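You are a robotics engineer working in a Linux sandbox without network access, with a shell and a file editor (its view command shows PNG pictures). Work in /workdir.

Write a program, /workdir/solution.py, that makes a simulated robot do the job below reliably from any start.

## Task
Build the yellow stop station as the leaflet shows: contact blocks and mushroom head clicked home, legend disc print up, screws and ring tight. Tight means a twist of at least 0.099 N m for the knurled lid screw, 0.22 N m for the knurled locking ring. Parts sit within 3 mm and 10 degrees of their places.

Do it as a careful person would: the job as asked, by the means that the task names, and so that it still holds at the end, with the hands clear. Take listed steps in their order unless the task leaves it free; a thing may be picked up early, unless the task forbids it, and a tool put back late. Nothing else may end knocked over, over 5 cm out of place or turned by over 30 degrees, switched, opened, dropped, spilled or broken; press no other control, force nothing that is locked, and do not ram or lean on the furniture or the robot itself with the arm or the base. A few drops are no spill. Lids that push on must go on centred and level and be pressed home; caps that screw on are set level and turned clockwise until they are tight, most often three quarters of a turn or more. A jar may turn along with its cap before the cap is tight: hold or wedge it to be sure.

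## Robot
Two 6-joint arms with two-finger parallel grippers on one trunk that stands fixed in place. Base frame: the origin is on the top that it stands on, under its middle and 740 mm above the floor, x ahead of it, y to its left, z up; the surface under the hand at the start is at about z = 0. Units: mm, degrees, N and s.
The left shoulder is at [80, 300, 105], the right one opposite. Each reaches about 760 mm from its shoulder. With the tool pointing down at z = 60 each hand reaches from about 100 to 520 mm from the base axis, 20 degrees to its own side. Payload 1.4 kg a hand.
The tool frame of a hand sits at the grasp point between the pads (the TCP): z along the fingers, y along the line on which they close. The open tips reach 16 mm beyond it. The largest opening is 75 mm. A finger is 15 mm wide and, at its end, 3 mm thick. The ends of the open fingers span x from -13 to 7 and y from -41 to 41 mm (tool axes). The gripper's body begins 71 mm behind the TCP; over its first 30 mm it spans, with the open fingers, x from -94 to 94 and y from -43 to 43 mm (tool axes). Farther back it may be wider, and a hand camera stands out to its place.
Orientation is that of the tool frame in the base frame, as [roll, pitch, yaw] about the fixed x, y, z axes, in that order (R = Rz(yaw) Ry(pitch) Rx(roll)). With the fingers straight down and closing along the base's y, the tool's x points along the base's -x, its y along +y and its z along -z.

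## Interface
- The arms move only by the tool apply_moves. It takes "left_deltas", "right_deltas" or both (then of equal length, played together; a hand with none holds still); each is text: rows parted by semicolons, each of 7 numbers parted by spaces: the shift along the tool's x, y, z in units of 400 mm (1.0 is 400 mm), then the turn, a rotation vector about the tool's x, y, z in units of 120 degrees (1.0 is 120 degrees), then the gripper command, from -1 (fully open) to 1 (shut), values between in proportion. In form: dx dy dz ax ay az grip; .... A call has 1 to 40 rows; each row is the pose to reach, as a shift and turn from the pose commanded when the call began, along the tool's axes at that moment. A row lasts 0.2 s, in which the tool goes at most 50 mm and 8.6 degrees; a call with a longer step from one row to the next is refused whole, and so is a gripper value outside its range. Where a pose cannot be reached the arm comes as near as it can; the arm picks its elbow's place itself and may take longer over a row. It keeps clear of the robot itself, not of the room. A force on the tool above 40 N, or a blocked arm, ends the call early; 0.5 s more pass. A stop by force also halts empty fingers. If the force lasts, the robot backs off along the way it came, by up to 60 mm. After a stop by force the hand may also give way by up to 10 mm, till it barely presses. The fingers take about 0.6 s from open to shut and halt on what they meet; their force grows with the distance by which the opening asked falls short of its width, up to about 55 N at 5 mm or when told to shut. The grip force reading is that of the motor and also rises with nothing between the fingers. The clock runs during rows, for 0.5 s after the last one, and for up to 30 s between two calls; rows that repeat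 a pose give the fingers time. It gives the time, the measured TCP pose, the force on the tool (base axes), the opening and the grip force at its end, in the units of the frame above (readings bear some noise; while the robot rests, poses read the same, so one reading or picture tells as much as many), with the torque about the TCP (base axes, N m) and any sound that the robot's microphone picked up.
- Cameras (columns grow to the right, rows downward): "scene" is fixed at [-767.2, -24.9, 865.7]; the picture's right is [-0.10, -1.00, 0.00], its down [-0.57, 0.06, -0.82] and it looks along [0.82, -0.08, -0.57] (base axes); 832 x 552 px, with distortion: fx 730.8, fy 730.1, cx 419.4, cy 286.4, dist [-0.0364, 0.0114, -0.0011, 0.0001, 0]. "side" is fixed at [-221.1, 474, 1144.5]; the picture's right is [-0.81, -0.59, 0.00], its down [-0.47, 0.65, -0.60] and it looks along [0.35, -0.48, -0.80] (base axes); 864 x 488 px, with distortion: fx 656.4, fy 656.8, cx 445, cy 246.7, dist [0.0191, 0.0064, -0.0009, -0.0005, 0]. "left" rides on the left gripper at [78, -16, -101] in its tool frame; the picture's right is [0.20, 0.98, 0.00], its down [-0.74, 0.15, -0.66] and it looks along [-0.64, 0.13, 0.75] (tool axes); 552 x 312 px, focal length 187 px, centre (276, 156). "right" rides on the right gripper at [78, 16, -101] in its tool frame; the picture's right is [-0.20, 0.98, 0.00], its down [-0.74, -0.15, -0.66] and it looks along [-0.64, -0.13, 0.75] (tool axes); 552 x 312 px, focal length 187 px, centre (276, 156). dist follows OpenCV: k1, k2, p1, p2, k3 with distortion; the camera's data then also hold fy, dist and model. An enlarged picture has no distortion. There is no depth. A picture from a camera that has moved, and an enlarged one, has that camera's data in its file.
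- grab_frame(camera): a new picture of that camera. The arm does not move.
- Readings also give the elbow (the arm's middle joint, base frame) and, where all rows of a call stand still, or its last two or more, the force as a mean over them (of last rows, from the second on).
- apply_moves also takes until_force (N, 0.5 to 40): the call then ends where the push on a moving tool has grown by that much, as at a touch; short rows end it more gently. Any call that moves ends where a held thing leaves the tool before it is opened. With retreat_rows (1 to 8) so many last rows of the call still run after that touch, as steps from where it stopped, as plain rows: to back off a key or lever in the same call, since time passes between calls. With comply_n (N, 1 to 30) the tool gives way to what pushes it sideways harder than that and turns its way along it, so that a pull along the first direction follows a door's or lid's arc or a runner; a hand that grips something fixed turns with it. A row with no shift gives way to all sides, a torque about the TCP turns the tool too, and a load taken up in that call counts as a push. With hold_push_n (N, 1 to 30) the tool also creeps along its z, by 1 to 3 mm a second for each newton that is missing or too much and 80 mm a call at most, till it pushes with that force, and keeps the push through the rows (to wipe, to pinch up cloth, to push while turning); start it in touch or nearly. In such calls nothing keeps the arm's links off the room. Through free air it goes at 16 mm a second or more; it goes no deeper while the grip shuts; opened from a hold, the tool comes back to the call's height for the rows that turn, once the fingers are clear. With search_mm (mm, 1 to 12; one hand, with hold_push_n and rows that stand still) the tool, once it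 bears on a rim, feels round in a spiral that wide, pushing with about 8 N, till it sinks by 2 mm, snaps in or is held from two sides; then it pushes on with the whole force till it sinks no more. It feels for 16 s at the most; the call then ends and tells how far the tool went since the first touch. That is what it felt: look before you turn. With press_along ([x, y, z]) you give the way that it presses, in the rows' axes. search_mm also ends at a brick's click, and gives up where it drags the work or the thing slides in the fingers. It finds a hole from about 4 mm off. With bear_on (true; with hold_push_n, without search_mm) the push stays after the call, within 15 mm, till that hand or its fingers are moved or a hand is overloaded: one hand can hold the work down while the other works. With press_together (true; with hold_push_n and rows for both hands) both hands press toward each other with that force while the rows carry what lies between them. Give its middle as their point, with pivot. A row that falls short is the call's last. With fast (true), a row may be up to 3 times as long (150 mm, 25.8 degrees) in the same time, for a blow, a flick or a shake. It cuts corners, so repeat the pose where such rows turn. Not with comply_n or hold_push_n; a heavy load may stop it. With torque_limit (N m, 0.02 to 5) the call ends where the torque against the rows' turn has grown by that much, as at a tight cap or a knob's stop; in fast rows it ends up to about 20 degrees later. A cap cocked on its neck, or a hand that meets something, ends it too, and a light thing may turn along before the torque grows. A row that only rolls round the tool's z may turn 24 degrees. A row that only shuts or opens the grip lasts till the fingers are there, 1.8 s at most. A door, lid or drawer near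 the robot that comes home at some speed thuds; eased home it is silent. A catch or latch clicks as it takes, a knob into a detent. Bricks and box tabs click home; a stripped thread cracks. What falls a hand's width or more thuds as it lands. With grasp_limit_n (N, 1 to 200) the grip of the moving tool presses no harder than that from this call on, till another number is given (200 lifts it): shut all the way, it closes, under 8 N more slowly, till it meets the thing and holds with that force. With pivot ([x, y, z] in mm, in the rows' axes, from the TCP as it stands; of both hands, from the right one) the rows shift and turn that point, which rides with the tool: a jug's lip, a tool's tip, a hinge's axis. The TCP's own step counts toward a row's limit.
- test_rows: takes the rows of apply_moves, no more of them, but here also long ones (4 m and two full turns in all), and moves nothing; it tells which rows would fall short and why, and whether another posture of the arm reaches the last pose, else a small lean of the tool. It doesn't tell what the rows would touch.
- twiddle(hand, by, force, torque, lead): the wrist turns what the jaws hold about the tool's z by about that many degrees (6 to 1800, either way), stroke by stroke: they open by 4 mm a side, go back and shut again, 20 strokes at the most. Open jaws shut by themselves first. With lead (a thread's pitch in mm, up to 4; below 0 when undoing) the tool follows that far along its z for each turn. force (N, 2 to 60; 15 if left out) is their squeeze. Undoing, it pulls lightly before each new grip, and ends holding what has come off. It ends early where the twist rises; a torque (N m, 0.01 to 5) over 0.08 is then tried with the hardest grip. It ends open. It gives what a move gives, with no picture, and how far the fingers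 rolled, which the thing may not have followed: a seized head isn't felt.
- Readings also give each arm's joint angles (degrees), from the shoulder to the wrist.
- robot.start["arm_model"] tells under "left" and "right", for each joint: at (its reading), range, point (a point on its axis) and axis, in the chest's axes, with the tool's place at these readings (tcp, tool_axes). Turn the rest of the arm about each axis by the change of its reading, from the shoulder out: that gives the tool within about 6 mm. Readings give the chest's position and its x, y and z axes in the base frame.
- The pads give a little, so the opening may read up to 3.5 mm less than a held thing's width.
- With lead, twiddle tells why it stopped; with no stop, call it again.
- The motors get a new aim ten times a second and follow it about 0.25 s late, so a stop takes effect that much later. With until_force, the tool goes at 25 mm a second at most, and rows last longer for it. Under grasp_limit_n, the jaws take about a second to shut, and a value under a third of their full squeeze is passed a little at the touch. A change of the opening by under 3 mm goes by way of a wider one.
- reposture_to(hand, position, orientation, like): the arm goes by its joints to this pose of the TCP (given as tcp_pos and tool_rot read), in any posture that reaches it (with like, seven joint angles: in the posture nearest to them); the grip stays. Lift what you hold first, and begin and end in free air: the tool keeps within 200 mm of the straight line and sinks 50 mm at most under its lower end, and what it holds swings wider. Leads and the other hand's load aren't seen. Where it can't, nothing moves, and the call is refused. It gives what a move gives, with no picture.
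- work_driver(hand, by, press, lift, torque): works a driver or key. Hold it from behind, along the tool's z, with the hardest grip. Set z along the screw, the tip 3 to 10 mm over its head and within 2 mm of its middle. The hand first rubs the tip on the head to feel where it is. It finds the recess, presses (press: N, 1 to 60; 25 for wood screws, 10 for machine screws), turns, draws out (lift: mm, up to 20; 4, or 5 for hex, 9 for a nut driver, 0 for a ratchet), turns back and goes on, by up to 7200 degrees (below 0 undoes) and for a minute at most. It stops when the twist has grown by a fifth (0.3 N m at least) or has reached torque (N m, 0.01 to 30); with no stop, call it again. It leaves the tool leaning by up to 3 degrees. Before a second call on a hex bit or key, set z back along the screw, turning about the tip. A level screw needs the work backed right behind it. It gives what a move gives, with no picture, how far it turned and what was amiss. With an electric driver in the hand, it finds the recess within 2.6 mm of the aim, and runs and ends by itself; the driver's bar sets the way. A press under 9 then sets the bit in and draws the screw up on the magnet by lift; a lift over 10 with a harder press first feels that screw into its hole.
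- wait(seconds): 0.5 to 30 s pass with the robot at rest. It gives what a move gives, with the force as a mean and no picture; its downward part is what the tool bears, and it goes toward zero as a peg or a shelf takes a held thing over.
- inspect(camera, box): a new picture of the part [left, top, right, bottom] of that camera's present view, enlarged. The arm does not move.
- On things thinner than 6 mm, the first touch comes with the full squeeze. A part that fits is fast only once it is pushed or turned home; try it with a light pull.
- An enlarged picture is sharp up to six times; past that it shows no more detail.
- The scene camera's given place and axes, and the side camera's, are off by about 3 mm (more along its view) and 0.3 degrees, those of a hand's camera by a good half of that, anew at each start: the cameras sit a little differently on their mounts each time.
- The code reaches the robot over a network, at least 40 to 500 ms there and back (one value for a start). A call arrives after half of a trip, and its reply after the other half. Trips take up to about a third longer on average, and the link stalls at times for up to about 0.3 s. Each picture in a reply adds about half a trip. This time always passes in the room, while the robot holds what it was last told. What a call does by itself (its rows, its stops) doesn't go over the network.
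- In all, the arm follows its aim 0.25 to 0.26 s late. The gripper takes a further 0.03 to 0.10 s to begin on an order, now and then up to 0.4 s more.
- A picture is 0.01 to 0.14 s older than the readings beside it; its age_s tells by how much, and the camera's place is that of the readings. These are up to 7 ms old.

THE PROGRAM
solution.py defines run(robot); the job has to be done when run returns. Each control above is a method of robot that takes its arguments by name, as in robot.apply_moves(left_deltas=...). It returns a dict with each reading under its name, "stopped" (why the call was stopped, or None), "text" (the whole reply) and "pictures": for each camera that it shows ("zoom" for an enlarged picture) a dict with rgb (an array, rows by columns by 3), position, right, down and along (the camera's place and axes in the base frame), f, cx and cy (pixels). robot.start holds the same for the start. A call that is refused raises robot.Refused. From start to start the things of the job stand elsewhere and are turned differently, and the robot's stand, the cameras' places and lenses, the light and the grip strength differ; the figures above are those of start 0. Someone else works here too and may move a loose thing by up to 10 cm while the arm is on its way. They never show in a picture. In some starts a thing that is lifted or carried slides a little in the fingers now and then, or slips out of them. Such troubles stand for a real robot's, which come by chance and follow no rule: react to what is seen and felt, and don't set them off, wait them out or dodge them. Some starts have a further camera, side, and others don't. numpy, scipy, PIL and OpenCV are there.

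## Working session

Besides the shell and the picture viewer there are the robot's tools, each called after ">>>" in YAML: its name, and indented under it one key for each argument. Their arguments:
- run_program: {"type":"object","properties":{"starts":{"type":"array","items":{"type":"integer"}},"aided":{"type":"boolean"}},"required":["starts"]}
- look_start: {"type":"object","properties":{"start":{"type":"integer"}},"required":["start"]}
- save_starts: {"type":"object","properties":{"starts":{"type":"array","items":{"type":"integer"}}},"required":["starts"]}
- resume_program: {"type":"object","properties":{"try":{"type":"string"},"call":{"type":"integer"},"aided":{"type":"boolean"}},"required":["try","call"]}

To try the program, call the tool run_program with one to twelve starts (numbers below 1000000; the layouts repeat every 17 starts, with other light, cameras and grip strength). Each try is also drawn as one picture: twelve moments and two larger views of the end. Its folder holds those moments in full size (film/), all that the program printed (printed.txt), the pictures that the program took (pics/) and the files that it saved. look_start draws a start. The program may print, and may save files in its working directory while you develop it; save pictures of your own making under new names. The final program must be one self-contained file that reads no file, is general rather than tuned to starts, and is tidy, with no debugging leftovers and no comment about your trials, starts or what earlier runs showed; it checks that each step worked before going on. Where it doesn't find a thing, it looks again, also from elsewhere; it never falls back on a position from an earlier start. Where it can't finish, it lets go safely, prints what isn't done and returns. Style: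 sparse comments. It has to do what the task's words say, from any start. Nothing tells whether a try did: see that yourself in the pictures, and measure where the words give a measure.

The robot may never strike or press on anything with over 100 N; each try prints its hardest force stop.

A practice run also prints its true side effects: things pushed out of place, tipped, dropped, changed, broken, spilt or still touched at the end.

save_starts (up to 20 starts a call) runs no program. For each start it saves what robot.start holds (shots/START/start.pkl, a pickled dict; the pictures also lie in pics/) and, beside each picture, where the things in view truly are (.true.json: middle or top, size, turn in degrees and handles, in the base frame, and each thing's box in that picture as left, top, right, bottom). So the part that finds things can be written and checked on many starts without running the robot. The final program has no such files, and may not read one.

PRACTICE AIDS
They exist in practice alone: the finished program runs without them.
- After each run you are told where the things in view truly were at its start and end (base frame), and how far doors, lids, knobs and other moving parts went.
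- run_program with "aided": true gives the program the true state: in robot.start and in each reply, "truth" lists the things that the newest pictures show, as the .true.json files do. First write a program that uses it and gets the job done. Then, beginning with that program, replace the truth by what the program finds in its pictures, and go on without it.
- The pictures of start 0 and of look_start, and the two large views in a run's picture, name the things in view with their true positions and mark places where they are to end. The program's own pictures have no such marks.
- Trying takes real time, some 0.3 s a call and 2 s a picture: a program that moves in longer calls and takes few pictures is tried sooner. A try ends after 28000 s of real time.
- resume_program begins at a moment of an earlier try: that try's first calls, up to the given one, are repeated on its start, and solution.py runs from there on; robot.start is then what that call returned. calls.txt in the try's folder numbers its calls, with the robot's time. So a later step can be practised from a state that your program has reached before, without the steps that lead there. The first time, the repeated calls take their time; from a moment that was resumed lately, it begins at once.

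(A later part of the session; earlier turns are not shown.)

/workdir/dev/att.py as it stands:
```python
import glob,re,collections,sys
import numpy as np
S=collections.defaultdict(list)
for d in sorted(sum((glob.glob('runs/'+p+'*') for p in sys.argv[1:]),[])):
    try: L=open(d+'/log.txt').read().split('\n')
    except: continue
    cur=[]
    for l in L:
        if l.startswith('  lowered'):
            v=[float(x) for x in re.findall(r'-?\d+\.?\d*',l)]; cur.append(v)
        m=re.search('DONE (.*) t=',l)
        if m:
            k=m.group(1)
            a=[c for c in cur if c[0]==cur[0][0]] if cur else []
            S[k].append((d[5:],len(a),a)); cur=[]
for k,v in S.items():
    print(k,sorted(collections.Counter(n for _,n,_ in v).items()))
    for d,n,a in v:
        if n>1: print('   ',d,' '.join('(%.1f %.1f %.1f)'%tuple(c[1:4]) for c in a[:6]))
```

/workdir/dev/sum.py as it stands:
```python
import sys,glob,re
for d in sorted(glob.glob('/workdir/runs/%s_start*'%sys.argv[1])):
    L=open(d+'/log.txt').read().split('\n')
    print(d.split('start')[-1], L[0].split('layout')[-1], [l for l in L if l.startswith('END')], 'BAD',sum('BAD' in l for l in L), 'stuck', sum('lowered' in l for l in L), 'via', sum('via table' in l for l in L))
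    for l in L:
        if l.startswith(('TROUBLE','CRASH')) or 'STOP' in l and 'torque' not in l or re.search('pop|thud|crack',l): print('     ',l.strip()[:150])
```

>>> run_program:
  starts: [6000,6001,6002,6003,6004,6005,6006,6007,6008,6009,6010,6011]

```text
start 6000: the program ran to its end; ended at 1110 s after 652 calls; force stops 0; side effects: none; picture: runs/064_start6000/film.png
truly, at the start (base frame, mm): stop station base middle [371.0, -143.0, 24.0], turned -108.0 degrees; cable grommet middle [386.0, 10.0, 10.0], turned -61.0 degrees; cable grommet middle [468.0, -243.0, 10.0], turned 117.0 degrees; stop station lid middle [382.0, -406.0, 30.0], turned 145.0 degrees; legend disc middle [617.0, -273.0, 31.0], turned -40.0 degrees; contact block middle [288.0, -45.0, 22.0], turned -22.0 degrees; contact block middle [187.0, 5.0, 22.0], turned 68.0 degrees; contact block middle [155.0, -33.0, 22.0], turned -142.0 degrees; knurled lid screw middle [453.0, -319.0, 8.0], turned -56.0 degrees; knurled lid screw middle [222.0, -83.0, 8.0], turned -40.0 degrees; knurled locking ring middle [628.0, -394.0, 5.0], turned 150.0 degrees; mushroom head middle [148.0, -137.0, 11.0], turned -119.0 degrees; screw holder middle [582.0, -244.0, 18.0], turned -40.0 degrees; stop station leaflet middle [549.0, 32.0, 133.0], turned -46.0 degrees
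truly, at the end (base frame, mm): stop station base middle [371.0, -143.0, 24.0], turned -108.0 degrees; cable grommet middle [361.0, -177.0, 32.0], turned -108.0 degrees; cable grommet middle [382.0, -109.0, 32.0], turned -107.0 degrees; stop station lid middle [371.0, -143.0, 73.0], turned -107.0 degrees; legend disc middle [371.0, -143.0, 78.0], turned 38.0 degrees; contact block middle [366.0, -159.0, 35.0], turned 72.0 degrees; contact block middle [371.0, -143.0, 35.0], turned 73.0 degrees; contact block middle [377.0, -127.0, 35.0], turned -107.0 degrees; knurled lid screw middle [354.0, -108.0, 67.0], turned 96.0 degrees; knurled lid screw middle [389.0, -178.0, 67.0], turned 93.0 degrees; knurled locking ring middle [371.0, -143.0, 84.0], turned 164.0 degrees; mushroom head middle [371.0, -143.0, 104.0], turned -107.0 degrees; stop station leaflet middle [549.0, 32.0, 133.0], turned -46.0 degrees; screw holder middle [582.0, -244.0, 18.0], turned -40.0 degrees

start 6001: the program ran to its end; ended at 1076 s after 687 calls; force stops 0; side effects: none; picture: runs/064_start6001/film.png
truly, at the start (base frame, mm): stop station base middle [303.0, -132.0, 24.0], turned -140.0 degrees; cable grommet middle [180.0, -248.0, 10.0], turned 58.0 degrees; cable grommet middle [343.0, 2.0, 10.0], turned 125.0 degrees; stop station lid middle [305.0, -316.0, 30.0], turned -141.0 degrees; legend disc middle [547.0, -170.0, 31.0], turned -50.0 degrees; contact block middle [188.0, 37.0, 22.0], turned -18.0 degrees; contact block middle [244.0, -24.0, 22.0], turned -46.0 degrees; contact block middle [137.0, -93.0, 22.0], turned 30.0 degrees; knurled lid screw middle [114.0, -204.0, 8.0], turned 25.0 degrees; knurled lid screw middle [487.0, -312.0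, 8.0], turned 166.0 degrees; knurled locking ring middle [393.0, -243.0, 5.0], turned 101.0 degrees; mushroom head middle [104.0, 41.0, 11.0], turned -49.0 degrees; screw holder middle [519.0, -135.0, 18.0], turned -50.0 degrees; stop station leaflet middle [525.0, 63.0, 133.0], turned -45.0 degrees
truly, at the end (base frame, mm): stop station base middle [303.0, -131.0, 24.0], turned -141.0 degrees; cable grommet middle [276.0, -154.0, 32.0], turned 40.0 degrees; cable grommet middle [331.0, -109.0, 32.0], turned 40.0 degrees; stop station lid middle [303.0, -132.0, 73.0], turned -140.0 degrees; legend disc middle [303.0, -132.0, 78.0], turned -20.0 degrees; contact block middle [317.0, -121.0, 35.0], turned 40.0 degrees; contact block middle [303.0, -131.0, 35.0], turned -140.0 degrees; contact block middle [290.0, -142.0, 35.0], turned 40.0 degrees; knurled lid screw middle [299.0, -170.0, 67.0], turned 94.0 degrees; knurled lid screw middle [308.0, -93.0, 67.0], turned 119.0 degrees; knurled locking ring middle [303.0, -132.0, 84.0], turned 115.0 degrees; mushroom head middle [303.0, -132.0, 104.0], turned -97.0 degrees; stop station leaflet middle [525.0, 63.0, 133.0], turned -45.0 degrees; screw holder middle [519.0, -135.0, 18.0], turned -50.0 degrees

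start 6002: the program ran to its end; ended at 1210 s after 677 calls; force stops 0; side effects: none; picture: runs/064_start6002/film.png
truly, at the start (base frame, mm): stop station base middle [392.0, -185.0, 24.0], turned -45.0 degrees; cable grommet middle [581.0, -196.0, 10.0], turned 150.0 degrees; cable grommet middle [208.0, -38.0, 10.0], turned 84.0 degrees; stop station lid middle [525.0, -410.0, 30.0], turned -124.0 degrees; legend disc middle [599.0, -309.0, 31.0], turned -46.0 degrees; contact block middle [513.0, -127.0, 22.0], turned -154.0 degrees; contact block middle [324.0, -86.0, 22.0], turned -11.0 degrees; contact block middle [281.0, -386.0, 22.0], turned -140.0 degrees; knurled lid screw middle [604.0, -508.0, 8.0], turned 141.0 degrees; knurled lid screw middle [442.0, -325.0, 8.0], turned -145.0 degrees; knurled locking ring middle [234.0, -251.0, 5.0], turned -129.0 degrees; mushroom head middle [138.0, -163.0, 11.0], turned 139.0 degrees; screw holder middle [568.0, -277.0, 18.0], turned -46.0 degrees; stop station leaflet middle [546.0, 38.0, 133.0], turned -45.0 degrees
truly, at the end (base frame, mm): stop station base middle [392.0, -185.0, 24.0], turned -46.0 degrees; cable grommet middle [416.0, -211.0, 32.0], turned 134.0 degrees; cable grommet middle [367.0, -160.0, 32.0], turned -45.0 degrees; stop station lid middle [391.0, -185.0, 73.0], turned -45.0 degrees; legend disc middle [392.0, -186.0, 78.0], turned -46.0 degrees; contact block middle [380.0, -173.0, 35.0], turned 135.0 degrees; contact block middle [392.0, -185.0, 35.0], turned -45.0 degrees; contact block middle [404.0, -197.0, 35.0], turned 135.0 degrees; knurled lid screw middle [353.0, -184.0, 67.0], turned 108.0 degrees; knurled lid screw middle [431.0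, -186.0, 67.0], turned 85.0 degrees; knurled locking ring middle [391.0, -185.0, 84.0], turned -126.0 degrees; mushroom head middle [391.0, -185.0, 104.0], turned 137.0 degrees; screw holder middle [568.0, -277.0, 18.0], turned -46.0 degrees; stop station leaflet middle [546.0, 38.0, 133.0], turned -45.0 degrees

start 6003: the program ran to its end; ended at 1035 s after 662 calls; force stops 0; side effects: none; picture: runs/064_start6003/film.png
truly, at the start (base frame, mm): stop station base middle [330.0, -224.0, 24.0], turned -124.0 degrees; cable grommet middle [426.0, -382.0, 10.0], turned -119.0 degrees; cable grommet middle [281.0, -94.0, 10.0], turned -173.0 degrees; stop station lid middle [202.0, -393.0, 30.0], turned -73.0 degrees; legend disc middle [576.0, -313.0, 31.0], turned -31.0 degrees; contact block middle [217.0, -32.0, 22.0], turned -173.0 degrees; contact block middle [113.0, -76.0, 22.0], turned -55.0 degrees; contact block middle [183.0, -122.0, 22.0], turned -115.0 degrees; knurled lid screw middle [240.0, -154.0, 8.0], turned 156.0 degrees; knurled lid screw middle [453.0, -477.0, 8.0], turned 23.0 degrees; knurled locking ring middle [617.0, -460.0, 5.0], turned -3.0 degrees; mushroom head middle [157.0, -244.0, 11.0], turned -30.0 degrees; stop station leaflet middle [471.0, 21.0, 133.0], turned -41.0 degrees
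truly, at the end (base frame, mm): stop station base middle [329.0, -224.0, 24.0], turned -124.0 degrees; cable grommet middle [309.0, -254.0, 32.0], turned -124.0 degrees; cable grommet middle [349.0, -195.0, 32.0], turned -124.0 degrees; stop station lid middle [329.0, -224.0, 73.0], turned 56.0 degrees; legend disc middle [329.0, -224.0, 78.0], turned 6.0 degrees; contact block middle [338.0, -210.0, 35.0], turned -124.0 degrees; contact block middle [329.0, -224.0, 35.0], turned -124.0 degrees; contact block middle [319.0, -238.0, 35.0], turned -124.0 degrees; knurled lid screw middle [336.0, -263.0, 67.0], turned 56.0 degrees; knurled lid screw middle [322.0, -186.0, 67.0], turned 74.0 degrees; knurled locking ring middle [329.0, -224.0, 84.0], turned -2.0 degrees; mushroom head middle [329.0, -224.0, 104.0], turned 42.0 degrees; stop station leaflet middle [471.0, 21.0, 133.0], turned -41.0 degrees; screw holder middle [538.0, -290.0, 18.0], turned -31.0 degrees

start 6004: the program ran to its end; ended at 1137 s after 626 calls; force stops 0; side effects: none; picture: runs/064_start6004/film.png
truly, at the start (base frame, mm): stop station base middle [380.0, -214.0, 24.0], turned 47.0 degrees; cable grommet middle [440.0, -133.0, 10.0], turned -3.0 degrees; cable grommet middle [239.0, -36.0, 10.0], turned 127.0 degrees; stop station lid middle [459.0, -444.0, 30.0], turned 30.0 degrees; legend disc middle [576.0, -224.0, 31.0], turned -57.0 degrees; contact block middle [323.0, 17.0, 22.0], turned -90.0 degrees; contact block middle [230.0, -163.0, 22.0], turned 19.0 degrees; contact block middle [291.0, -38.0, 22.0], turned 157.0 degrees; knurled lid screw middle [443.0, -54.0, 8.0], turned 10.0 degrees; knurled lid screw middle [303.0, -128.0,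 8.0], turned -99.0 degrees; knurled locking ring middle [608.0, -407.0, 5.0], turned 108.0 degrees; mushroom head middle [70.0, -77.0, 11.0], turned -7.0 degrees; screw holder middle [551.0, -186.0, 18.0], turned -57.0 degrees; stop station leaflet middle [563.0, 18.0, 133.0], turned -46.0 degrees
truly, at the end (base frame, mm): stop station base middle [380.0, -214.0, 24.0], turned 46.0 degrees; cable grommet middle [404.0, -188.0, 32.0], turned 46.0 degrees; cable grommet middle [356.0, -240.0, 32.0], turned 46.0 degrees; stop station lid middle [379.0, -214.0, 73.0], turned 47.0 degrees; legend disc middle [380.0, -214.0, 78.0], turned -21.0 degrees; contact block middle [391.0, -202.0, 35.0], turned -133.0 degrees; contact block middle [380.0, -214.0, 35.0], turned 46.0 degrees; contact block middle [368.0, -226.0, 35.0], turned -134.0 degrees; knurled lid screw middle [380.0, -253.0, 67.0], turned 86.0 degrees; knurled lid screw middle [379.0, -175.0, 67.0], turned 71.0 degrees; knurled locking ring middle [379.0, -214.0, 84.0], turned 115.0 degrees; mushroom head middle [380.0, -214.0, 104.0], turned 8.0 degrees; screw holder middle [551.0, -186.0, 18.0], turned -57.0 degrees; stop station leaflet middle [563.0, 18.0, 133.0], turned -46.0 degrees

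start 6005: the program ran to its end; ended at 1241 s after 626 calls; force stops 0; side effects: none; picture: runs/064_start6005/film.png
truly, at the start (base frame, mm): stop station base middle [367.0, -121.0, 24.0], turned -129.0 degrees; cable grommet middle [190.0, 2.0, 10.0], turned 159.0 degrees; cable grommet middle [182.0, -50.0, 10.0], turned 105.0 degrees; stop station lid middle [224.0, -216.0, 30.0], turned 15.0 degrees; legend disc middle [590.0, -229.0, 31.0], turned -26.0 degrees; contact block middle [87.0, 70.0, 22.0], turned -44.0 degrees; contact block middle [264.0, -42.0, 22.0], turned 40.0 degrees; contact block middle [384.0, -244.0, 22.0], turned -48.0 degrees; knurled lid screw middle [319.0, -476.0, 8.0], turned 154.0 degrees; knurled lid screw middle [408.0, -357.0, 8.0], turned -87.0 degrees; knurled locking ring middle [537.0, -454.0, 5.0], turned 114.0 degrees; mushroom head middle [266.0, 26.0, 11.0], turned -131.0 degrees; screw holder middle [549.0, -209.0, 18.0], turned -26.0 degrees; stop station leaflet middle [520.0, 67.0, 133.0], turned -44.0 degrees
truly, at the end (base frame, mm): stop station base middle [367.0, -121.0, 24.0], turned -129.0 degrees; cable grommet middle [344.0, -149.0, 32.0], turned -130.0 degrees; cable grommet middle [389.0, -94.0, 32.0], turned 52.0 degrees; stop station lid middle [367.0, -121.0, 73.0], turned 51.0 degrees; legend disc middle [366.0, -122.0, 78.0], turned 13.0 degrees; contact block middle [377.0, -108.0, 35.0], turned -129.0 degrees; contact block middle [367.0, -121.0, 35.0], turned 51.0 degrees; contact block middle [356.0, -134.0, 35.0], turned 51.0 degrees; knurled lid screw middle [370.0, -160.0, 67.0], turned 80.0 degrees; knurled lid screw middle [364.0, -83.0, 67.0], turned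 110.0 degrees; knurled locking ring middle [367.0, -121.0, 84.0], turned 138.0 degrees; mushroom head middle [367.0, -121.0, 104.0], turned -153.0 degrees; stop station leaflet middle [520.0, 67.0, 133.0], turned -44.0 degrees; screw holder middle [549.0, -209.0, 18.0], turned -26.0 degrees

start 6006: the program ran to its end; ended at 1059 s after 694 calls; force stops 0; side effects: none; picture: runs/064_start6006/film.png
truly, at the start (base frame, mm): stop station base middle [369.0, -103.0, 24.0], turned 18.0 degrees; cable grommet middle [267.0, -332.0, 10.0], turned -17.0 degrees; cable grommet middle [50.0, -81.0, 10.0], turned 106.0 degrees; stop station lid middle [342.0, -461.0, 30.0], turned -66.0 degrees; legend disc middle [600.0, -345.0, 31.0], turned -70.0 degrees; contact block middle [249.0, -194.0, 22.0], turned -146.0 degrees; contact block middle [211.0, -81.0, 22.0], turned 135.0 degrees; contact block middle [372.0, -286.0, 22.0], turned -13.0 degrees; knurled lid screw middle [461.0, -515.0, 8.0], turned -41.0 degrees; knurled lid screw middle [460.0, -216.0, 8.0], turned 156.0 degrees; knurled locking ring middle [574.0, -495.0, 5.0], turned 13.0 degrees; mushroom head middle [223.0, 45.0, 11.0], turned -158.0 degrees; stop station leaflet middle [570.0, 11.0, 133.0], turned -42.0 degrees
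truly, at the end (base frame, mm): stop station base middle [369.0, -103.0, 24.0], turned 18.0 degrees; cable grommet middle [336.0, -114.0, 32.0], turned 18.0 degrees; cable grommet middle [403.0, -92.0, 32.0], turned 18.0 degrees; stop station lid middle [370.0, -103.0, 73.0], turned 18.0 degrees; legend disc middle [370.0, -104.0, 78.0], turned -19.0 degrees; contact block middle [353.0, -109.0, 35.0], turned -162.0 degrees; contact block middle [369.0, -103.0, 35.0], turned 18.0 degrees; contact block middle [385.0, -98.0, 35.0], turned 18.0 degrees; knurled lid screw middle [351.0, -138.0, 67.0], turned 92.0 degrees; knurled lid screw middle [388.0, -69.0, 67.0], turned 103.0 degrees; knurled locking ring middle [370.0, -103.0, 84.0], turned 63.0 degrees; mushroom head middle [370.0, -103.0, 104.0], turned 178.0 degrees; screw holder middle [584.0, -302.0, 18.0], turned -70.0 degrees; stop station leaflet middle [570.0, 11.0, 133.0], turned -42.0 degrees

start 6007: the program ran to its end; ended at 1277 s after 757 calls; force stops 0; side effects: none; picture: runs/064_start6007/film.png
truly, at the start (base frame, mm): stop station base middle [282.0, -148.0, 24.0], turned -47.0 degrees; cable grommet middle [426.0, -131.0, 10.0], turned -138.0 degrees; cable grommet middle [73.0, 40.0, 10.0], turned -117.0 degrees; stop station lid middle [370.0, -382.0, 30.0], turned 141.0 degrees; legend disc middle [489.0, -288.0, 31.0], turned -54.0 degrees; contact block middle [140.0, -12.0, 22.0], turned 168.0 degrees; contact block middle [126.0, -217.0, 22.0], turned -128.0 degrees; contact block middle [168.0, -300.0, 22.0], turned -10.0 degrees; knurled lid screw middle [565.0, -245.0, 8.0], turned -116.0 degrees; knurled lid screw middle [655.0, -213.0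, 8.0], turned 44.0 degrees; knurled locking ring middle [288.0, -296.0, 5.0], turned -63.0 degrees; mushroom head middle [104.0, -117.0, 11.0], turned -147.0 degrees; screw holder middle [462.0, -252.0, 18.0], turned -54.0 degrees; stop station leaflet middle [493.0, 14.0, 133.0], turned -46.0 degrees
truly, at the end (base frame, mm): stop station base middle [282.0, -149.0, 24.0], turned -48.0 degrees; cable grommet middle [306.0, -175.0, 32.0], turned 132.0 degrees; cable grommet middle [258.0, -123.0, 32.0], turned 132.0 degrees; stop station lid middle [282.0, -149.0, 73.0], turned 133.0 degrees; legend disc middle [281.0, -149.0, 78.0], turned -12.0 degrees; contact block middle [294.0, -161.0, 35.0], turned -47.0 degrees; contact block middle [282.0, -149.0, 35.0], turned 133.0 degrees; knurled lid screw middle [321.0, -151.0, 67.0], turned 103.0 degrees; knurled lid screw middle [243.0, -146.0, 67.0], turned 82.0 degrees; knurled locking ring middle [282.0, -149.0, 84.0], turned -47.0 degrees; mushroom head middle [281.0, -149.0, 104.0], turned -180.0 degrees; screw holder middle [462.0, -252.0, 18.0], turned -54.0 degrees; stop station leaflet middle [493.0, 14.0, 133.0], turned -46.0 degrees

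start 6008: the program ran to its end; ended at 1124 s after 633 calls; force stops 0; side effects: none; picture: runs/064_start6008/film.png
truly, at the start (base frame, mm): stop station base middle [329.0, -306.0, 24.0], turned 177.0 degrees; cable grommet middle [365.0, -156.0, 10.0], turned -105.0 degrees; cable grommet middle [433.0, -88.0, 10.0], turned 9.0 degrees; stop station lid middle [403.0, -493.0, 30.0], turned -110.0 degrees; legend disc middle [606.0, -383.0, 31.0], turned -24.0 degrees; contact block middle [495.0, -258.0, 22.0], turned -38.0 degrees; contact block middle [294.0, -139.0, 22.0], turned -64.0 degrees; contact block middle [140.0, -3.0, 22.0], turned 143.0 degrees; knurled lid screw middle [561.0, -231.0, 8.0], turned 151.0 degrees; knurled lid screw middle [510.0, -154.0, 8.0], turned 109.0 degrees; knurled locking ring middle [535.0, -467.0, 5.0], turned -167.0 degrees; mushroom head middle [285.0, -59.0, 11.0], turned -49.0 degrees; screw holder middle [565.0, -365.0, 18.0], turned -24.0 degrees; stop station leaflet middle [582.0, -1.0, 133.0], turned -45.0 degrees
truly, at the end (base frame, mm): stop station base middle [329.0, -307.0, 24.0], turned 177.0 degrees; cable grommet middle [365.0, -309.0, 32.0], turned 177.0 degrees; cable grommet middle [294.0, -305.0, 32.0], turned -3.0 degrees; stop station lid middle [329.0, -307.0, 73.0], turned -3.0 degrees; legend disc middle [330.0, -307.0, 78.0], turned 17.0 degrees; contact block middle [312.0, -306.0, 35.0], turned -3.0 degrees; contact block middle [329.0, -307.0, 35.0], turned 177.0 degrees; contact block middle [346.0, -308.0, 35.0], turned -3.0 degrees; knurled lid screw middle [359.0, -281.0, 67.0], turned 86.0 degrees; knurled lid screw middle [300.0, -332.0, 67.0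], turned 73.0 degrees; knurled locking ring middle [329.0, -307.0, 84.0], turned -150.0 degrees; mushroom head middle [329.0, -307.0, 104.0], turned -98.0 degrees; screw holder middle [565.0, -365.0, 18.0], turned -24.0 degrees

start 6009: the program ran to its end; ended at 1190 s after 652 calls; force stops 0; side effects: none; picture: runs/064_start6009/film.png
truly, at the start (base frame, mm): stop station base middle [282.0, 74.0, 24.0], turned -121.0 degrees; cable grommet middle [378.0, 215.0, 10.0], turned 171.0 degrees; cable grommet middle [398.0, 95.0, 10.0], turned 49.0 degrees; stop station lid middle [443.0, -248.0, 30.0], turned -46.0 degrees; legend disc middle [432.0, -126.0, 31.0], turned -93.0 degrees; contact block middle [186.0, 219.0, 22.0], turned -171.0 degrees; contact block middle [470.0, 376.0, 22.0], turned -21.0 degrees; contact block middle [312.0, 265.0, 22.0], turned -54.0 degrees; knurled lid screw middle [165.0, -100.0, 8.0], turned 100.0 degrees; knurled lid screw middle [340.0, -133.0, 8.0], turned 110.0 degrees; knurled locking ring middle [326.0, -227.0, 5.0], turned -39.0 degrees; mushroom head middle [427.0, 251.0, 11.0], turned -13.0 degrees; screw holder middle [434.0, -81.0, 18.0], turned -93.0 degrees; stop station leaflet middle [584.0, 120.0, 133.0], turned -87.0 degrees
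truly, at the end (base frame, mm): stop station base middle [282.0, 74.0, 24.0], turned -120.0 degrees; cable grommet middle [300.0, 104.0, 32.0], turned 59.0 degrees; cable grommet middle [264.0, 43.0, 32.0], turned -120.0 degrees; stop station lid middle [282.0, 73.0, 73.0], turned 60.0 degrees; legend disc middle [281.0, 74.0, 78.0], turned -30.0 degrees; contact block middle [290.0, 88.0, 35.0], turned 59.0 degrees; contact block middle [282.0, 74.0, 35.0], turned -120.0 degrees; contact block middle [273.0, 59.0, 35.0], turned -121.0 degrees; knurled lid screw middle [272.0, 112.0, 67.0], turned 16.0 degrees; knurled lid screw middle [291.0, 36.0, 67.0], turned 3.0 degrees; knurled locking ring middle [282.0, 73.0, 84.0], turned -4.0 degrees; mushroom head middle [281.0, 74.0, 104.0], turned -73.0 degrees; screw holder middle [434.0, -81.0, 18.0], turned -93.0 degrees

start 6010: the program ran to its end; ended at 1435 s after 680 calls; force stops 0; side effects: none; picture: runs/064_start6010/film.png
truly, at the start (base frame, mm): stop station base middle [305.0, 83.0, 24.0], turned 73.0 degrees; cable grommet middle [451.0, 148.0, 10.0], turned 71.0 degrees; cable grommet middle [204.0, 317.0, 10.0], turned -145.0 degrees; stop station lid middle [321.0, -208.0, 30.0], turned -87.0 degrees; legend disc middle [453.0, -119.0, 31.0], turned -85.0 degrees; contact block middle [204.0, 253.0, 22.0], turned 163.0 degrees; contact block middle [288.0, 380.0, 22.0], turned 149.0 degrees; contact block middle [186.0, -1.0, 22.0], turned -28.0 degrees; knurled lid screw middle [440.0, 106.0, 8.0], turned -76.0 degrees; knurled lid screw middle [155.0, -189.0, 8.0], turned -28.0 degrees; knurled locking ring middle [343.0, -96.0, 5.0], turned 64.0 degrees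; mushroom head middle [176.0, 378.0, 11.0], turned 47.0 degrees; screw holder middle [448.0, -74.0, 18.0], turned -85.0 degrees; stop station leaflet middle [610.0, 84.0, 133.0], turned -89.0 degrees
truly, at the end (base frame, mm): stop station base middle [305.0, 83.0, 24.0], turned 73.0 degrees; cable grommet middle [295.0, 49.0, 32.0], turned 73.0 degrees; cable grommet middle [315.0, 117.0, 32.0], turned -106.0 degrees; stop station lid middle [305.0, 83.0, 73.0], turned -107.0 degrees; legend disc middle [305.0, 83.0, 78.0], turned -45.0 degrees; contact block middle [301.0, 67.0, 35.0], turned 73.0 degrees; contact block middle [305.0, 83.0, 35.0], turned 73.0 degrees; contact block middle [310.0, 99.0, 35.0], turned -107.0 degrees; knurled lid screw middle [323.0, 48.0, 67.0], turned 34.0 degrees; knurled lid screw middle [288.0, 118.0, 67.0], turned 127.0 degrees; knurled locking ring middle [305.0, 83.0, 84.0], turned 75.0 degrees; mushroom head middle [305.0, 83.0, 104.0], turned -44.0 degrees; screw holder middle [448.0, -74.0, 18.0], turned -85.0 degrees

start 6011: the program ran to its end; ended at 1127 s after 683 calls; force stops 0; side effects: none; picture: runs/064_start6011/film.png
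truly, at the start (base frame, mm): stop station base middle [400.0, -129.0, 24.0], turned 72.0 degrees; cable grommet middle [239.0, -86.0, 10.0], turned 14.0 degrees; cable grommet middle [305.0, -24.0, 10.0], turned -150.0 degrees; stop station lid middle [382.0, -464.0, 30.0], turned -145.0 degrees; legend disc middle [601.0, -388.0, 31.0], turned -60.0 degrees; contact block middle [210.0, -11.0, 22.0], turned -47.0 degrees; contact block middle [79.0, -131.0, 22.0], turned 149.0 degrees; contact block middle [323.0, -232.0, 22.0], turned 159.0 degrees; knurled lid screw middle [451.0, -273.0, 8.0], turned -18.0 degrees; knurled lid screw middle [580.0, -193.0, 8.0], turned 66.0 degrees; knurled locking ring middle [356.0, -341.0, 5.0], turned 23.0 degrees; mushroom head middle [273.0, -284.0, 11.0], turned 80.0 degrees; screw holder middle [578.0, -349.0, 18.0], turned -60.0 degrees; stop station leaflet middle [606.0, -17.0, 133.0], turned -45.0 degrees
truly, at the end (base frame, mm): stop station base middle [400.0, -129.0, 24.0], turned 72.0 degrees; cable grommet middle [411.0, -96.0, 32.0], turned 72.0 degrees; cable grommet middle [389.0, -163.0, 32.0], turned -108.0 degrees; stop station lid middle [400.0, -129.0, 73.0], turned -108.0 degrees; legend disc middle [400.0, -129.0, 78.0], turned -54.0 degrees; contact block middle [405.0, -113.0, 35.0], turned -108.0 degrees; contact block middle [400.0, -129.0, 35.0], turned 72.0 degrees; contact block middle [394.0, -145.0, 35.0], turned -108.0 degrees; knurled lid screw middle [383.0, -94.0, 67.0], turned 86.0 degrees; knurled lid screw middle [417.0, -164.0, 67.0], turned 101.0 degrees; knurled locking ring middle [400.0, -129.0, 84.0], turned 54.0 degrees; mushroom head middle [400.0, -129.0, 104.0],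 turned 121.0 degrees; screw holder middle [579.0, -349.0, 18.0], turned -60.0 degrees
```

```bash
cd /workdir && python3 dev/sum.py 064; grep -h "INSPECT TEXT" runs/064*/log.txt | cut -c1-400 | sort | uniq | head -5; for d in runs/064_*; do echo $d $(sed -n '/^REPRESS$/,/^REPRESSED/p' $d/log.txt | grep -c "  press") snaps $(sed -n '/^REPRESS$/,/^REPRESSED/p' $d/log.txt | grep -c "SOUND") total $(grep -c "SOUND.*snap" $d/log.txt); done; python3 dev/att.py 064
```

```text
6000  16 ['scene'] ['END 11 t=1110 cpu 32 rss 223'] BAD 0 stuck 13 via 3
6001  0 ['scene', 'side'] ['END 11 t=1076 cpu 36 rss 231'] BAD 0 stuck 16 via 3
6002  1 ['scene'] ['END 11 t=1209 cpu 33 rss 221'] BAD 0 stuck 13 via 2
6003  2 ['scene', 'side'] ['END 11 t=1035 cpu 35 rss 230'] BAD 0 stuck 14 via 3
6004  3 ['scene'] ['END 11 t=1137 cpu 29 rss 220'] BAD 0 stuck 14 via 2
6005  4 ['scene', 'side'] ['END 11 t=1241 cpu 29 rss 231'] BAD 0 stuck 13 via 1
6006  5 ['scene'] ['END 11 t=1059 cpu 34 rss 221'] BAD 0 stuck 14 via 3
6007  6 ['scene', 'side'] ['END 11 t=1277 cpu 45 rss 231'] BAD 1 stuck 13 via 6
      STOP left 192.4 None ["left hand out of reach, approached as far as the arm can: row 8 (row 8: the arm would meet the robot's body; short by 3.0 mm an
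      STOP left 193.4 None ["left hand out of reach, approached as far as the arm can: row 2 (row 2: the arm would meet the robot's body; short by 7.0 mm an
      STOP left 194.5 None ["left hand out of reach, approached as far as the arm can: row 2 (row 2: the arm would meet the robot's body; short by 6.0 mm an
      STOP left 195.5 None ["left hand out of reach, approached as far as the arm can: row 2 (row 2: the arm would meet the robot's body; short by 6.0 mm an
      STOP right 1250.3 None ["right hand out of reach, approached as far as the arm can: row 1 (row 1: the arm can't take that pose from this posture; shor
6008  7 ['scene'] ['END 11 t=1124 cpu 31 rss 222'] BAD 0 stuck 13 via 2
6009  8 ['scene', 'side'] ['END 11 t=1190 cpu 29 rss 230'] BAD 0 stuck 13 via 1
      STOP left 1160.5 None ["left hand out of reach, approached as far as the arm can: row 1 (row 1: the arm can't take that pose from this posture; short 
6010  9 ['scene'] ['END 11 t=1434 cpu 33 rss 222'] BAD 0 stuck 13 via 3
6011  10 ['scene', 'side'] ['END 11 t=1126 cpu 28 rss 229'] BAD 0 stuck 16 via 1
  INSPECT TEXT '1.00 times; it has an f, cx and cy of its own'
  INSPECT TEXT '2.71 times; it has an f, cx and cy of its own'
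  INSPECT TEXT '2.89 times; it has an f, cx and cy of its own'
  INSPECT TEXT '3.09 times; it has an f, cx and cy of its own'
  INSPECT TEXT '3.47 times; it has an f, cx and cy of its own'
runs/064_start6000 4 snaps 0 total 4
runs/064_start6001 4 snaps 0 total 4
runs/064_start6002 4 snaps 0 total 4
runs/064_start6003 4 snaps 0 total 4
runs/064_start6004 4 snaps 0 total 4
runs/064_start6005 4 snaps 0 total 4
runs/064_start6006 4 snaps 0 total 4
runs/064_start6007 4 snaps 0 total 4
runs/064_start6008 4 snaps 0 total 4
runs/064_start6009 4 snaps 0 total 4
runs/064_start6010 4 snaps 0 total 4
runs/064_start6011 4 snaps 0 total 4
red block [(1, 24)]
green block [(1, 12)]
grommet [(1, 22), (2, 2)]
    064_start6001 (1.8 -0.1 20.1) (-0.6 0.2 9.6)
    064_start6003 (0.9 -2.6 16.7) (0.7 -0.4 11.9)
lid [(1, 10), (2, 2)]
    064_start6001 (1.2 0.9 3.7) (-0.3 0.5 -0.4)
    064_start6004 (1.9 -0.5 4.2) (-0.3 0.6 -0.8)
screw [(1, 22), (2, 2)]
    064_start6001 (1.6 -0.4 32.5) (0.3 -0.3 27.1)
    064_start6006 (1.7 0.6 33.4) (-0.4 0.1 28.1)
legend disc [(1, 11), (4, 1)]
    064_start6011 (-0.2 0.6 13.6) (0.3 0.8 13.4) (0.1 0.1 13.5) (-0.1 1.6 6.2)
ring [(1, 12)]
mushroom head [(1, 12)]
```

```bash
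cd /workdir && for d in runs/04[69]_* runs/05[0-8]_* runs/06[014]_*; do if [ -s $d/printed.txt ]; then echo "$(basename $d): $(sort $d/printed.txt | uniq -c | sed 's/; trying again//; s/^ *//' | tr '\n' '|' | cut -c1-260)"; fi; done; ls -d runs/04[69]_* runs/05[0-8]_* runs/06[014]_* | wc -l
```

```text
046_start2020: 1 the grommet is not where it should be|
046_start2021: 1 the screw is not where it should be|
046_start2023: 1 the hand doesn't get to the grommet|
046_start2029: 1 Not done the green block is not where it should be 1|1 the green block is not where it should be; giving up|8 the green block is not where it should be|1 there is no free way for the arm|
049_start3001: 1 DROP grommet|1 DROP red block|1 DROP ring|1 the grommet slipped out of the fingers|1 the red block has been moved|1 the red block slipped out of the fingers|1 the ring slipped out of the fingers|
049_start3002: 1 DROP green block|1 DROP red block|1 Not done the red block can't be grasped as it has to be 2|1 the green block slipped out of the fingers|2 the hand doesn't get to the green block|1 the red block can't be grasped as it has to be; giving up|7 the red block c
049_start3003: 1 DROP legend disc|1 DROP mushroom head|1 DROP red block|1 the legend disc slipped out of the fingers|4 the mushroom head has been moved|3 the mushroom head is not where it should be|1 the mushroom head slipped out of the fingers|1 the red block slipped out of
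049_start3004: 1 DROP grommet|1 DROP legend disc|1 DROP red block|1 the grommet slipped out of the fingers|1 the legend disc slipped out of the fingers|1 the red block slipped out of the fingers|1 the screw is not where it should be|
049_start3005: 1 DROP red block|1 Not done no grasp brings the red block to its place 2|1 no grasp brings the red block to its place; giving up|8 no grasp brings the red block to its place|1 the red block slipped out of the fingers|
049_start3006: 1 DROP green block|2 DROP red block|1 Not done the red block can't be grasped as it has to be 2|1 the green block slipped out of the fingers|1 the red block can't be grasped as it has to be; giving up|6 the red block can't be grasped as it has to be|1 the red 
050_start3007: 1 DROP lid|1 DROP mushroom head|1 DROP screw|1 the lid slipped out of the fingers|3 the mushroom head has been moved|1 the mushroom head slipped out of the fingers|1 the screw slipped out of the fingers|1 the screw was not grasped|
050_start3008: 1 DROP lid|1 Not done no grasp brings the lid to its place 5|1 no grasp brings the lid to its place; giving up|10 no grasp brings the lid to its place|1 the lid slipped out of the fingers|
050_start3009: 1 DROP grommet|1 DROP legend disc|1 DROP ring|1 the grommet slipped out of the fingers|1 the hand doesn't get to the grommet|1 the legend disc slipped out of the fingers|1 the ring has been moved|1 the ring slipped out of the fingers|
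050_start3010: 1 DROP grommet|1 DROP red block|1 DROP screw|1 the grommet slipped out of the fingers|1 the red block slipped out of the fingers|1 the screw is not where it should be|1 the screw slipped out of the fingers|
050_start3011: 1 DROP red block|1 DROP ring|1 DROP screw|5 the red block has been moved|1 the red block slipped out of the fingers|1 the ring slipped out of the fingers|1 the screw slipped out of the fingers|
050_start3012: 1 DROP grommet|1 DROP red block|1 Not done no grasp brings the grommet to its place 3|1 no grasp brings the grommet to its place; giving up|10 no grasp brings the grommet to its place|1 the grommet slipped out of the fingers|1 the red block slipped out of the 
050_start3013: 1 DROP green block|1 DROP lid|1 Not done no grasp brings the lid to its place 5|1 no grasp brings the lid to its place; giving up|10 no grasp brings the lid to its place|1 the green block slipped out of the fingers|1 the lid slipped out of the fingers|
051_start3008: 1 DROP lid|1 DROP mushroom head|1 DROP ring|1 the lid has been moved|1 the lid slipped out of the fingers|1 the mushroom head is not where it should be|1 the mushroom head slipped out of the fingers|1 the ring slipped out of the fingers|
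051_start3011: 1 DROP red block|1 DROP ring|1 DROP screw|1 the lid is not where it should be|1 the red block slipped out of the fingers|1 the ring slipped out of the fingers|1 the screw has been moved|1 the screw slipped out of the fingers|
051_start3012: 1 CRASH|1 DROP red block|1 the red block slipped out of the fingers|
051_start3013: 1 DROP green block|1 DROP lid|1 DROP screw|1 the green block slipped out of the fingers|1 the lid slipped out of the fingers|1 the screw slipped out of the fingers|
052_start3012: 1 chest axes: [[1.0, 0.0, 0.0], [0.0, 1.0, 0.0], [0.0, 0.0, 1.0]]|1 chest position: [-0.1, 0.2, 105.0]|1 clock: 150.8|1 left joints allow a turn about the tool's z of: [120.0, -120.0]|1 left_contact_force: [-2.4, 2.6, 0.2]|1 left_elbow: [187.8, 91.3, 242.1]|1 
055_start4000: 1 the screw is not where it should be|
055_start4001: 1 the hand doesn't get to the green block|
055_start4002: 1 the screw is not where it should be|
055_start4008: 1 the lid is not where it should be|
056_start4012: 1 print 0 True|1 print 1 True|1 print 2 True|1 print 3 True|2 the legend disc can't be grasped as it has to be|1 the legend disc slipped out of the fingers|
056_start4020: 1 print 0 True|1 print 1 True|1 print 2 True|1 print 3 True|2 the legend disc can't be grasped as it has to be|1 the legend disc was not grasped|
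057_start4021: 2 the screw doesn't go in|2 the screw is not where it should be|
057_start4027: 1 Not done the legend disc or the base is not to be seen 8|1 the legend disc or the base is not to be seen; giving up|3 the legend disc or the base is not to be seen|1 the screw was not grasped|
057_start4029: 1                                                          ^^^^^^^^^^|1                          ~~~~~~~~~~~~~~~^^^^^^^^^^^^^^^^^^^^^^^^^^^^^^^^^^^^^^^^^|1                      ~~~~~~~~~~~~~^^^^^^^^^^^^^^^^^^^^^^^^^^^^^^^^^^^|1                   ~~~~~~~~~~~~^~
057_start4031: 1 the screw is not where it should be|
057_start4032: 1 the lid is not where it should be|
057_start4037: 1 the grommet is not where it should be|
058_start4021: 1 the grommet is not where it should be|
058_start4027: 1 the grommet is not where it should be|
058_start4029: 1 the lid is not where it should be|
060_start5011: 1 the lid is not where it should be|
061_start5014: 1 the screw is not where it should be|
061_start5015: 1 the lid slipped out of the fingers|
061_start5024: 1 the screw doesn't go in|
90
```

```bash
cd /workdir && cat dev/x31.py; grep -n "STOP\|plan\|shut\|at grasp\|table" runs/064_start6007/log.txt | sed -n 1,40p | cut -c1-220
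```

```text
_rng = np.random.default_rng(start_number())
_p = np.array([1, 1, 1, 1, 1, 3, 2, 2, 1.5, 2, 2]); _DROPS = set(_rng.choice(11, 3, replace=False, p=_p / _p.sum()))
_travel = Arm.travel
def travel(self, goal, gap=None):
    step = len(self.world.filled)
    if self.load and step in _DROPS:
        _DROPS.discard(step)
        q = self.joints_for(goal) if np.ndim(goal) == 2 else goal
        path = Space(self.world, self).route(np.clip(q, LOWEST + 1, HIGHEST - 1), self.gap, self.cargo)
        rows = self.rows_along(path, 0.7); k = max(1, int(len(rows) * _rng.uniform(0.1, 1)))
        self.send(rows[:k])
        thing, self.load = self.load, None
        log('DROP', thing.kind.name, self.pose[:3, 3], k, len(rows)); print('DROP', thing.kind.name)
        self.open(self.gap + 3.5); self.shut(); thing.lose(fallen=True)
        if self.gap > 2: self.open(self.gap + 8); self.shut()
        raise Trouble(f"the {thing.kind.name} slipped out of the fingers")
    return _travel(self, goal, gap)
Arm.travel = travel
77:  plan red block [ 171.49 -298.17   -0.  ] right total 15.1 via table lean -35 w 33.6 0 None tilt -0.00 up [-0.  0.  1.] 
81:  at grasp [-1.1  -0.11  0.56]
82:  shut 32.8 33.6 56.7
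84:  target table [168. -92.   0.] up [0. 0. 1.] 11.6 rest 9.8
88:  plan red block [168.75 -89.57   0.02] right total 4.2 direct lean 12 w 33.6 0 None tilt -0.00 up [-0. -0.  1.] 
92:  at grasp [ 0.24 -0.91  0.6 ]
93:  shut 32.7 33.6 56.7
109:  plan green block [ 127.74 -213.01    0.  ] left total 12.9 via table lean 46 w 33.6 0 None tilt 0.00 up [ 0. -0.  1.] 
118:  plan green block [ 127.72 -213.02    0.  ] left total 10.9 via table lean 46 w 33.6 0 None tilt 0.00 up [ 0. -0.  1.] 
123:  STOP left 192.4 None ["left hand out of reach, approached as far as the arm can: row 8 (row 8: the arm would meet the robot's body; short by 3.0 mm and 0.0 degrees)"] [-0.1, 3.4, 1.0]
124:  at grasp [1.35 1.15 1.52]
125:  STOP left 193.4 None ["left hand out of reach, approached as far as the arm can: row 2 (row 2: the arm would meet the robot's body; short by 7.0 mm and 1.0 degrees)"] [-2.4, 4.5, -0.6]
126:  at grasp [ 1.63 -0.11 -4.95]
127:  STOP left 194.5 None ["left hand out of reach, approached as far as the arm can: row 2 (row 2: the arm would meet the robot's body; short by 6.0 mm and 1.0 degrees)"] [1.3, -1.1, 0.3]
128:  at grasp [ 1.69 -0.66 -3.48]
129:  STOP left 195.5 None ["left hand out of reach, approached as far as the arm can: row 2 (row 2: the arm would meet the robot's body; short by 6.0 mm and 1.0 degrees)"] [-1.2, 1.6, -0.2]
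130:  shut 32.8 33.6 57.5
132:  target table [168. -80.   0.] up [0. 0. 1.] 9.5 rest 8.9
136:  plan green block [168.37 -79.17  -0.01] right total 3.5 direct lean 12 w 33.6 0 None tilt 0.00 up [-0.  0.  1.] 
142:  at grasp [-0.26 -0.52 -1.03]
143:  shut 32.8 33.6 57.3
159:  plan red block [140.83  -8.73   0.  ] right total 4.4 direct lean 12 w 33.6 0 None tilt 0.00 up [-0.  0.  1.] 
164:  at grasp [-1.27  0.   -0.35]
165:  shut 32.9 33.6 57.1
181:  plan grommet [ 426.88 -127.61    0.  ] right total 3.4 direct lean 12 w 21 0 None tilt 0.00 up [0. 0. 1.] 
186:  at grasp [0.75 1.36 1.04]
187:  shut 20.0 21 57.5
212:  plan grommet [72.07 43.39  0.  ] left total 10.7 via table lean 40 w 21 0 None tilt 0.00 up [ 0. -0.  1.] 
218:  at grasp [ 0.69  1.1  -2.32]
219:  at grasp [ 0.75 -0.05 -0.45]
220:  shut 19.8 21 56.9
222:  target table [108.   4.   0.] up [0. 0. 1.] 9.1 rest 8.7
226:  plan grommet [109.25   4.08   0.01] right total 3.4 direct lean 12 w 21 0 None tilt -0.00 up [-0. -0.  1.] 
231:  at grasp [ 0.81 -0.61  3.3 ]
232:  at grasp [ 0.54 -1.34  0.53]
233:  shut 19.9 21 57.5
263:  plan lid [ 370.58 -379.33    0.  ] right total 3.0 direct lean 12 w 20.6 0 None tilt 0.00 up [0. 0. 1.] 
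268:  at grasp [ 0.25 -0.35 -0.11]
269:  shut 20.6 20.6 57.0
290:  plan screw [ 554.81 -237.55    7.7 ] right total 11.9 via table lean 22 w 15.4 0 None tilt 0.00 up [-1. -0. -0.] 
```

```bash
cd /workdir && for d in runs/064_*; do echo $(basename $d); grep "wring" $d/log.txt | cut -c1-170; done
```

```text
064_start6000
  wring [0.09 0.12 0.07 0.21 0.12 0.21 0.13 0.13 0.14 0.19 0.16 0.21 0.21 0.35] z 91.6
  wring [0.06 0.13 0.13 0.06 0.07 0.08 0.11 0.05 0.19 0.14 0.18 0.18 0.21 0.19 0.2 ] z 91.9
  wring [0.07 0.09 0.17 0.17 0.11 0.14 0.3  0.23 0.26 0.28 0.31 0.43] z 93.7
064_start6001
  wring [0.09 0.18 0.14 0.2  0.16 0.16 0.16 0.19 0.19 0.14 0.15 0.15 0.19 0.21 0.19 0.19 0.26] z 94.4
  wring [0.09 0.17 0.32 0.24] z 94.4
  wring [0.12 0.08 0.19 0.16 0.18 0.2  0.22 0.27 0.28 0.46] z 95.5
064_start6002
  wring [ 0.03  0.1   0.09 -0.01  0.07  0.13  0.14  0.15  0.15  0.16  0.18  0.18  0.21  0.21] z 93.6
  wring [0.07 0.09 0.11 0.2  0.1  0.12 0.11 0.14 0.21 0.23 0.28] z 93.8
  wring [0.11 0.21 0.27 0.27 0.27 0.33 0.36] z 94.4
064_start6003
  wring [0.13 0.13 0.2  0.12 0.14 0.19 0.18 0.2  0.17 0.2  0.23] z 93.7
  wring [0.06 0.06 0.06 0.15 0.18 0.13 0.1  0.23 0.2  0.13 0.17 0.17 0.28 0.24] z 93.3
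  wring [0.16 0.17 0.19 0.24 0.29 0.31 0.34 0.32] z 94.0
064_start6004
  wring [0.05 0.15 0.13 0.1  0.03 0.14 0.12 0.1  0.2  0.18 0.21 0.13 0.17 0.14 0.21 0.19 0.16 0.24] z 92.4
  wring [0.06 0.1  0.09 0.09 0.17 0.21 0.21 0.22] z 93.6
  wring [0.02 0.09 0.12 0.16 0.19 0.13 0.14 0.23 0.24 0.21 0.28 0.42 0.36] z 93.9
064_start6005
  wring [0.11 0.07 0.13 0.16 0.15 0.13 0.15 0.18 0.23 0.21 0.19 0.3 ] z 94.4
  wring [0.12 0.11 0.07 0.07 0.11 0.14 0.15 0.14 0.17 0.15 0.21 0.13 0.29] z 93.8
  wring [0.01 0.14 0.1  0.18 0.12 0.12 0.16 0.24 0.28 0.3  0.33 0.3  0.51] z 94.1
064_start6006
  wring [0.03 0.07 0.12 0.11 0.22 0.12 0.15 0.14 0.14 0.17 0.21 0.19 0.18 0.19 0.26] z 92.0
  wring [0.08 0.13 0.11 0.16 0.16 0.18 0.18 0.19 0.21 0.24] z 92.3
  wring [0.19 0.14 0.21 0.22 0.27 0.2  0.25 0.23 0.29 0.38 0.48] z 93.3
064_start6007
  wring [0.1  0.08 0.13 0.1  0.09 0.19 0.14 0.1  0.22 0.13 0.21 0.28] z 93.6
  wring [-0.01  0.06  0.03  0.11  0.18  0.06  0.19  0.13  0.21  0.26] z 94.7
  wring [0.13 0.13 0.17 0.23 0.27 0.29 0.29 0.31 0.34] z 95.5
064_start6008
  wring [0.1  0.1  0.18 0.12 0.22 0.11 0.1  0.21 0.18 0.14 0.28] z 93.5
  wring [0.08 0.23 0.15 0.15 0.18 0.15 0.15 0.14 0.16 0.14 0.18 0.16 0.24 0.21] z 93.2
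  wring [0.07 0.1  0.17 0.15 0.17 0.26 0.26 0.25 0.32 0.43] z 95.0
064_start6009
  wring [0.09 0.09 0.12 0.11 0.14 0.14 0.09 0.27 0.14 0.21 0.17 0.21 0.21] z 93.0
  wring [0.03 0.1  0.2  0.1  0.11 0.13 0.1  0.15 0.1  0.19 0.19 0.19 0.21] z 92.6
  wring [0.02 0.07 0.12 0.08 0.07 0.22 0.12 0.18 0.17 0.29 0.24 0.27 0.26 0.46] z 94.6
064_start6010
  wring [0.02 0.08 0.13 0.11 0.09 0.06 0.22 0.11 0.21 0.17 0.25 0.28] z 92.5
  wring [0.13 0.14 0.1  0.19 0.17 0.24 0.31] z 94.0
  wring [0.06 0.15 0.07 0.16 0.21 0.1  0.24 0.32 0.34 0.39] z 94.3
064_start6011
  wring [0.08 0.12 0.15 0.05 0.17 0.09 0.25 0.14 0.22 0.19 0.2  0.23] z 91.4
  wring [0.1  0.12 0.09 0.03 0.15 0.11 0.12 0.2  0.2  0.32] z 91.2
  wring [ 0.04 -0.    0.03  0.02 -0.01 -0.02  0.02  0.01 -0.   -0.  ] z 93.2
  wring [0.01 0.04 0.06 0.08 0.07 0.11 0.19 0.14 0.16 0.15 0.15 0.24 0.24 0.28 0.29 0.44] z 92.3
```

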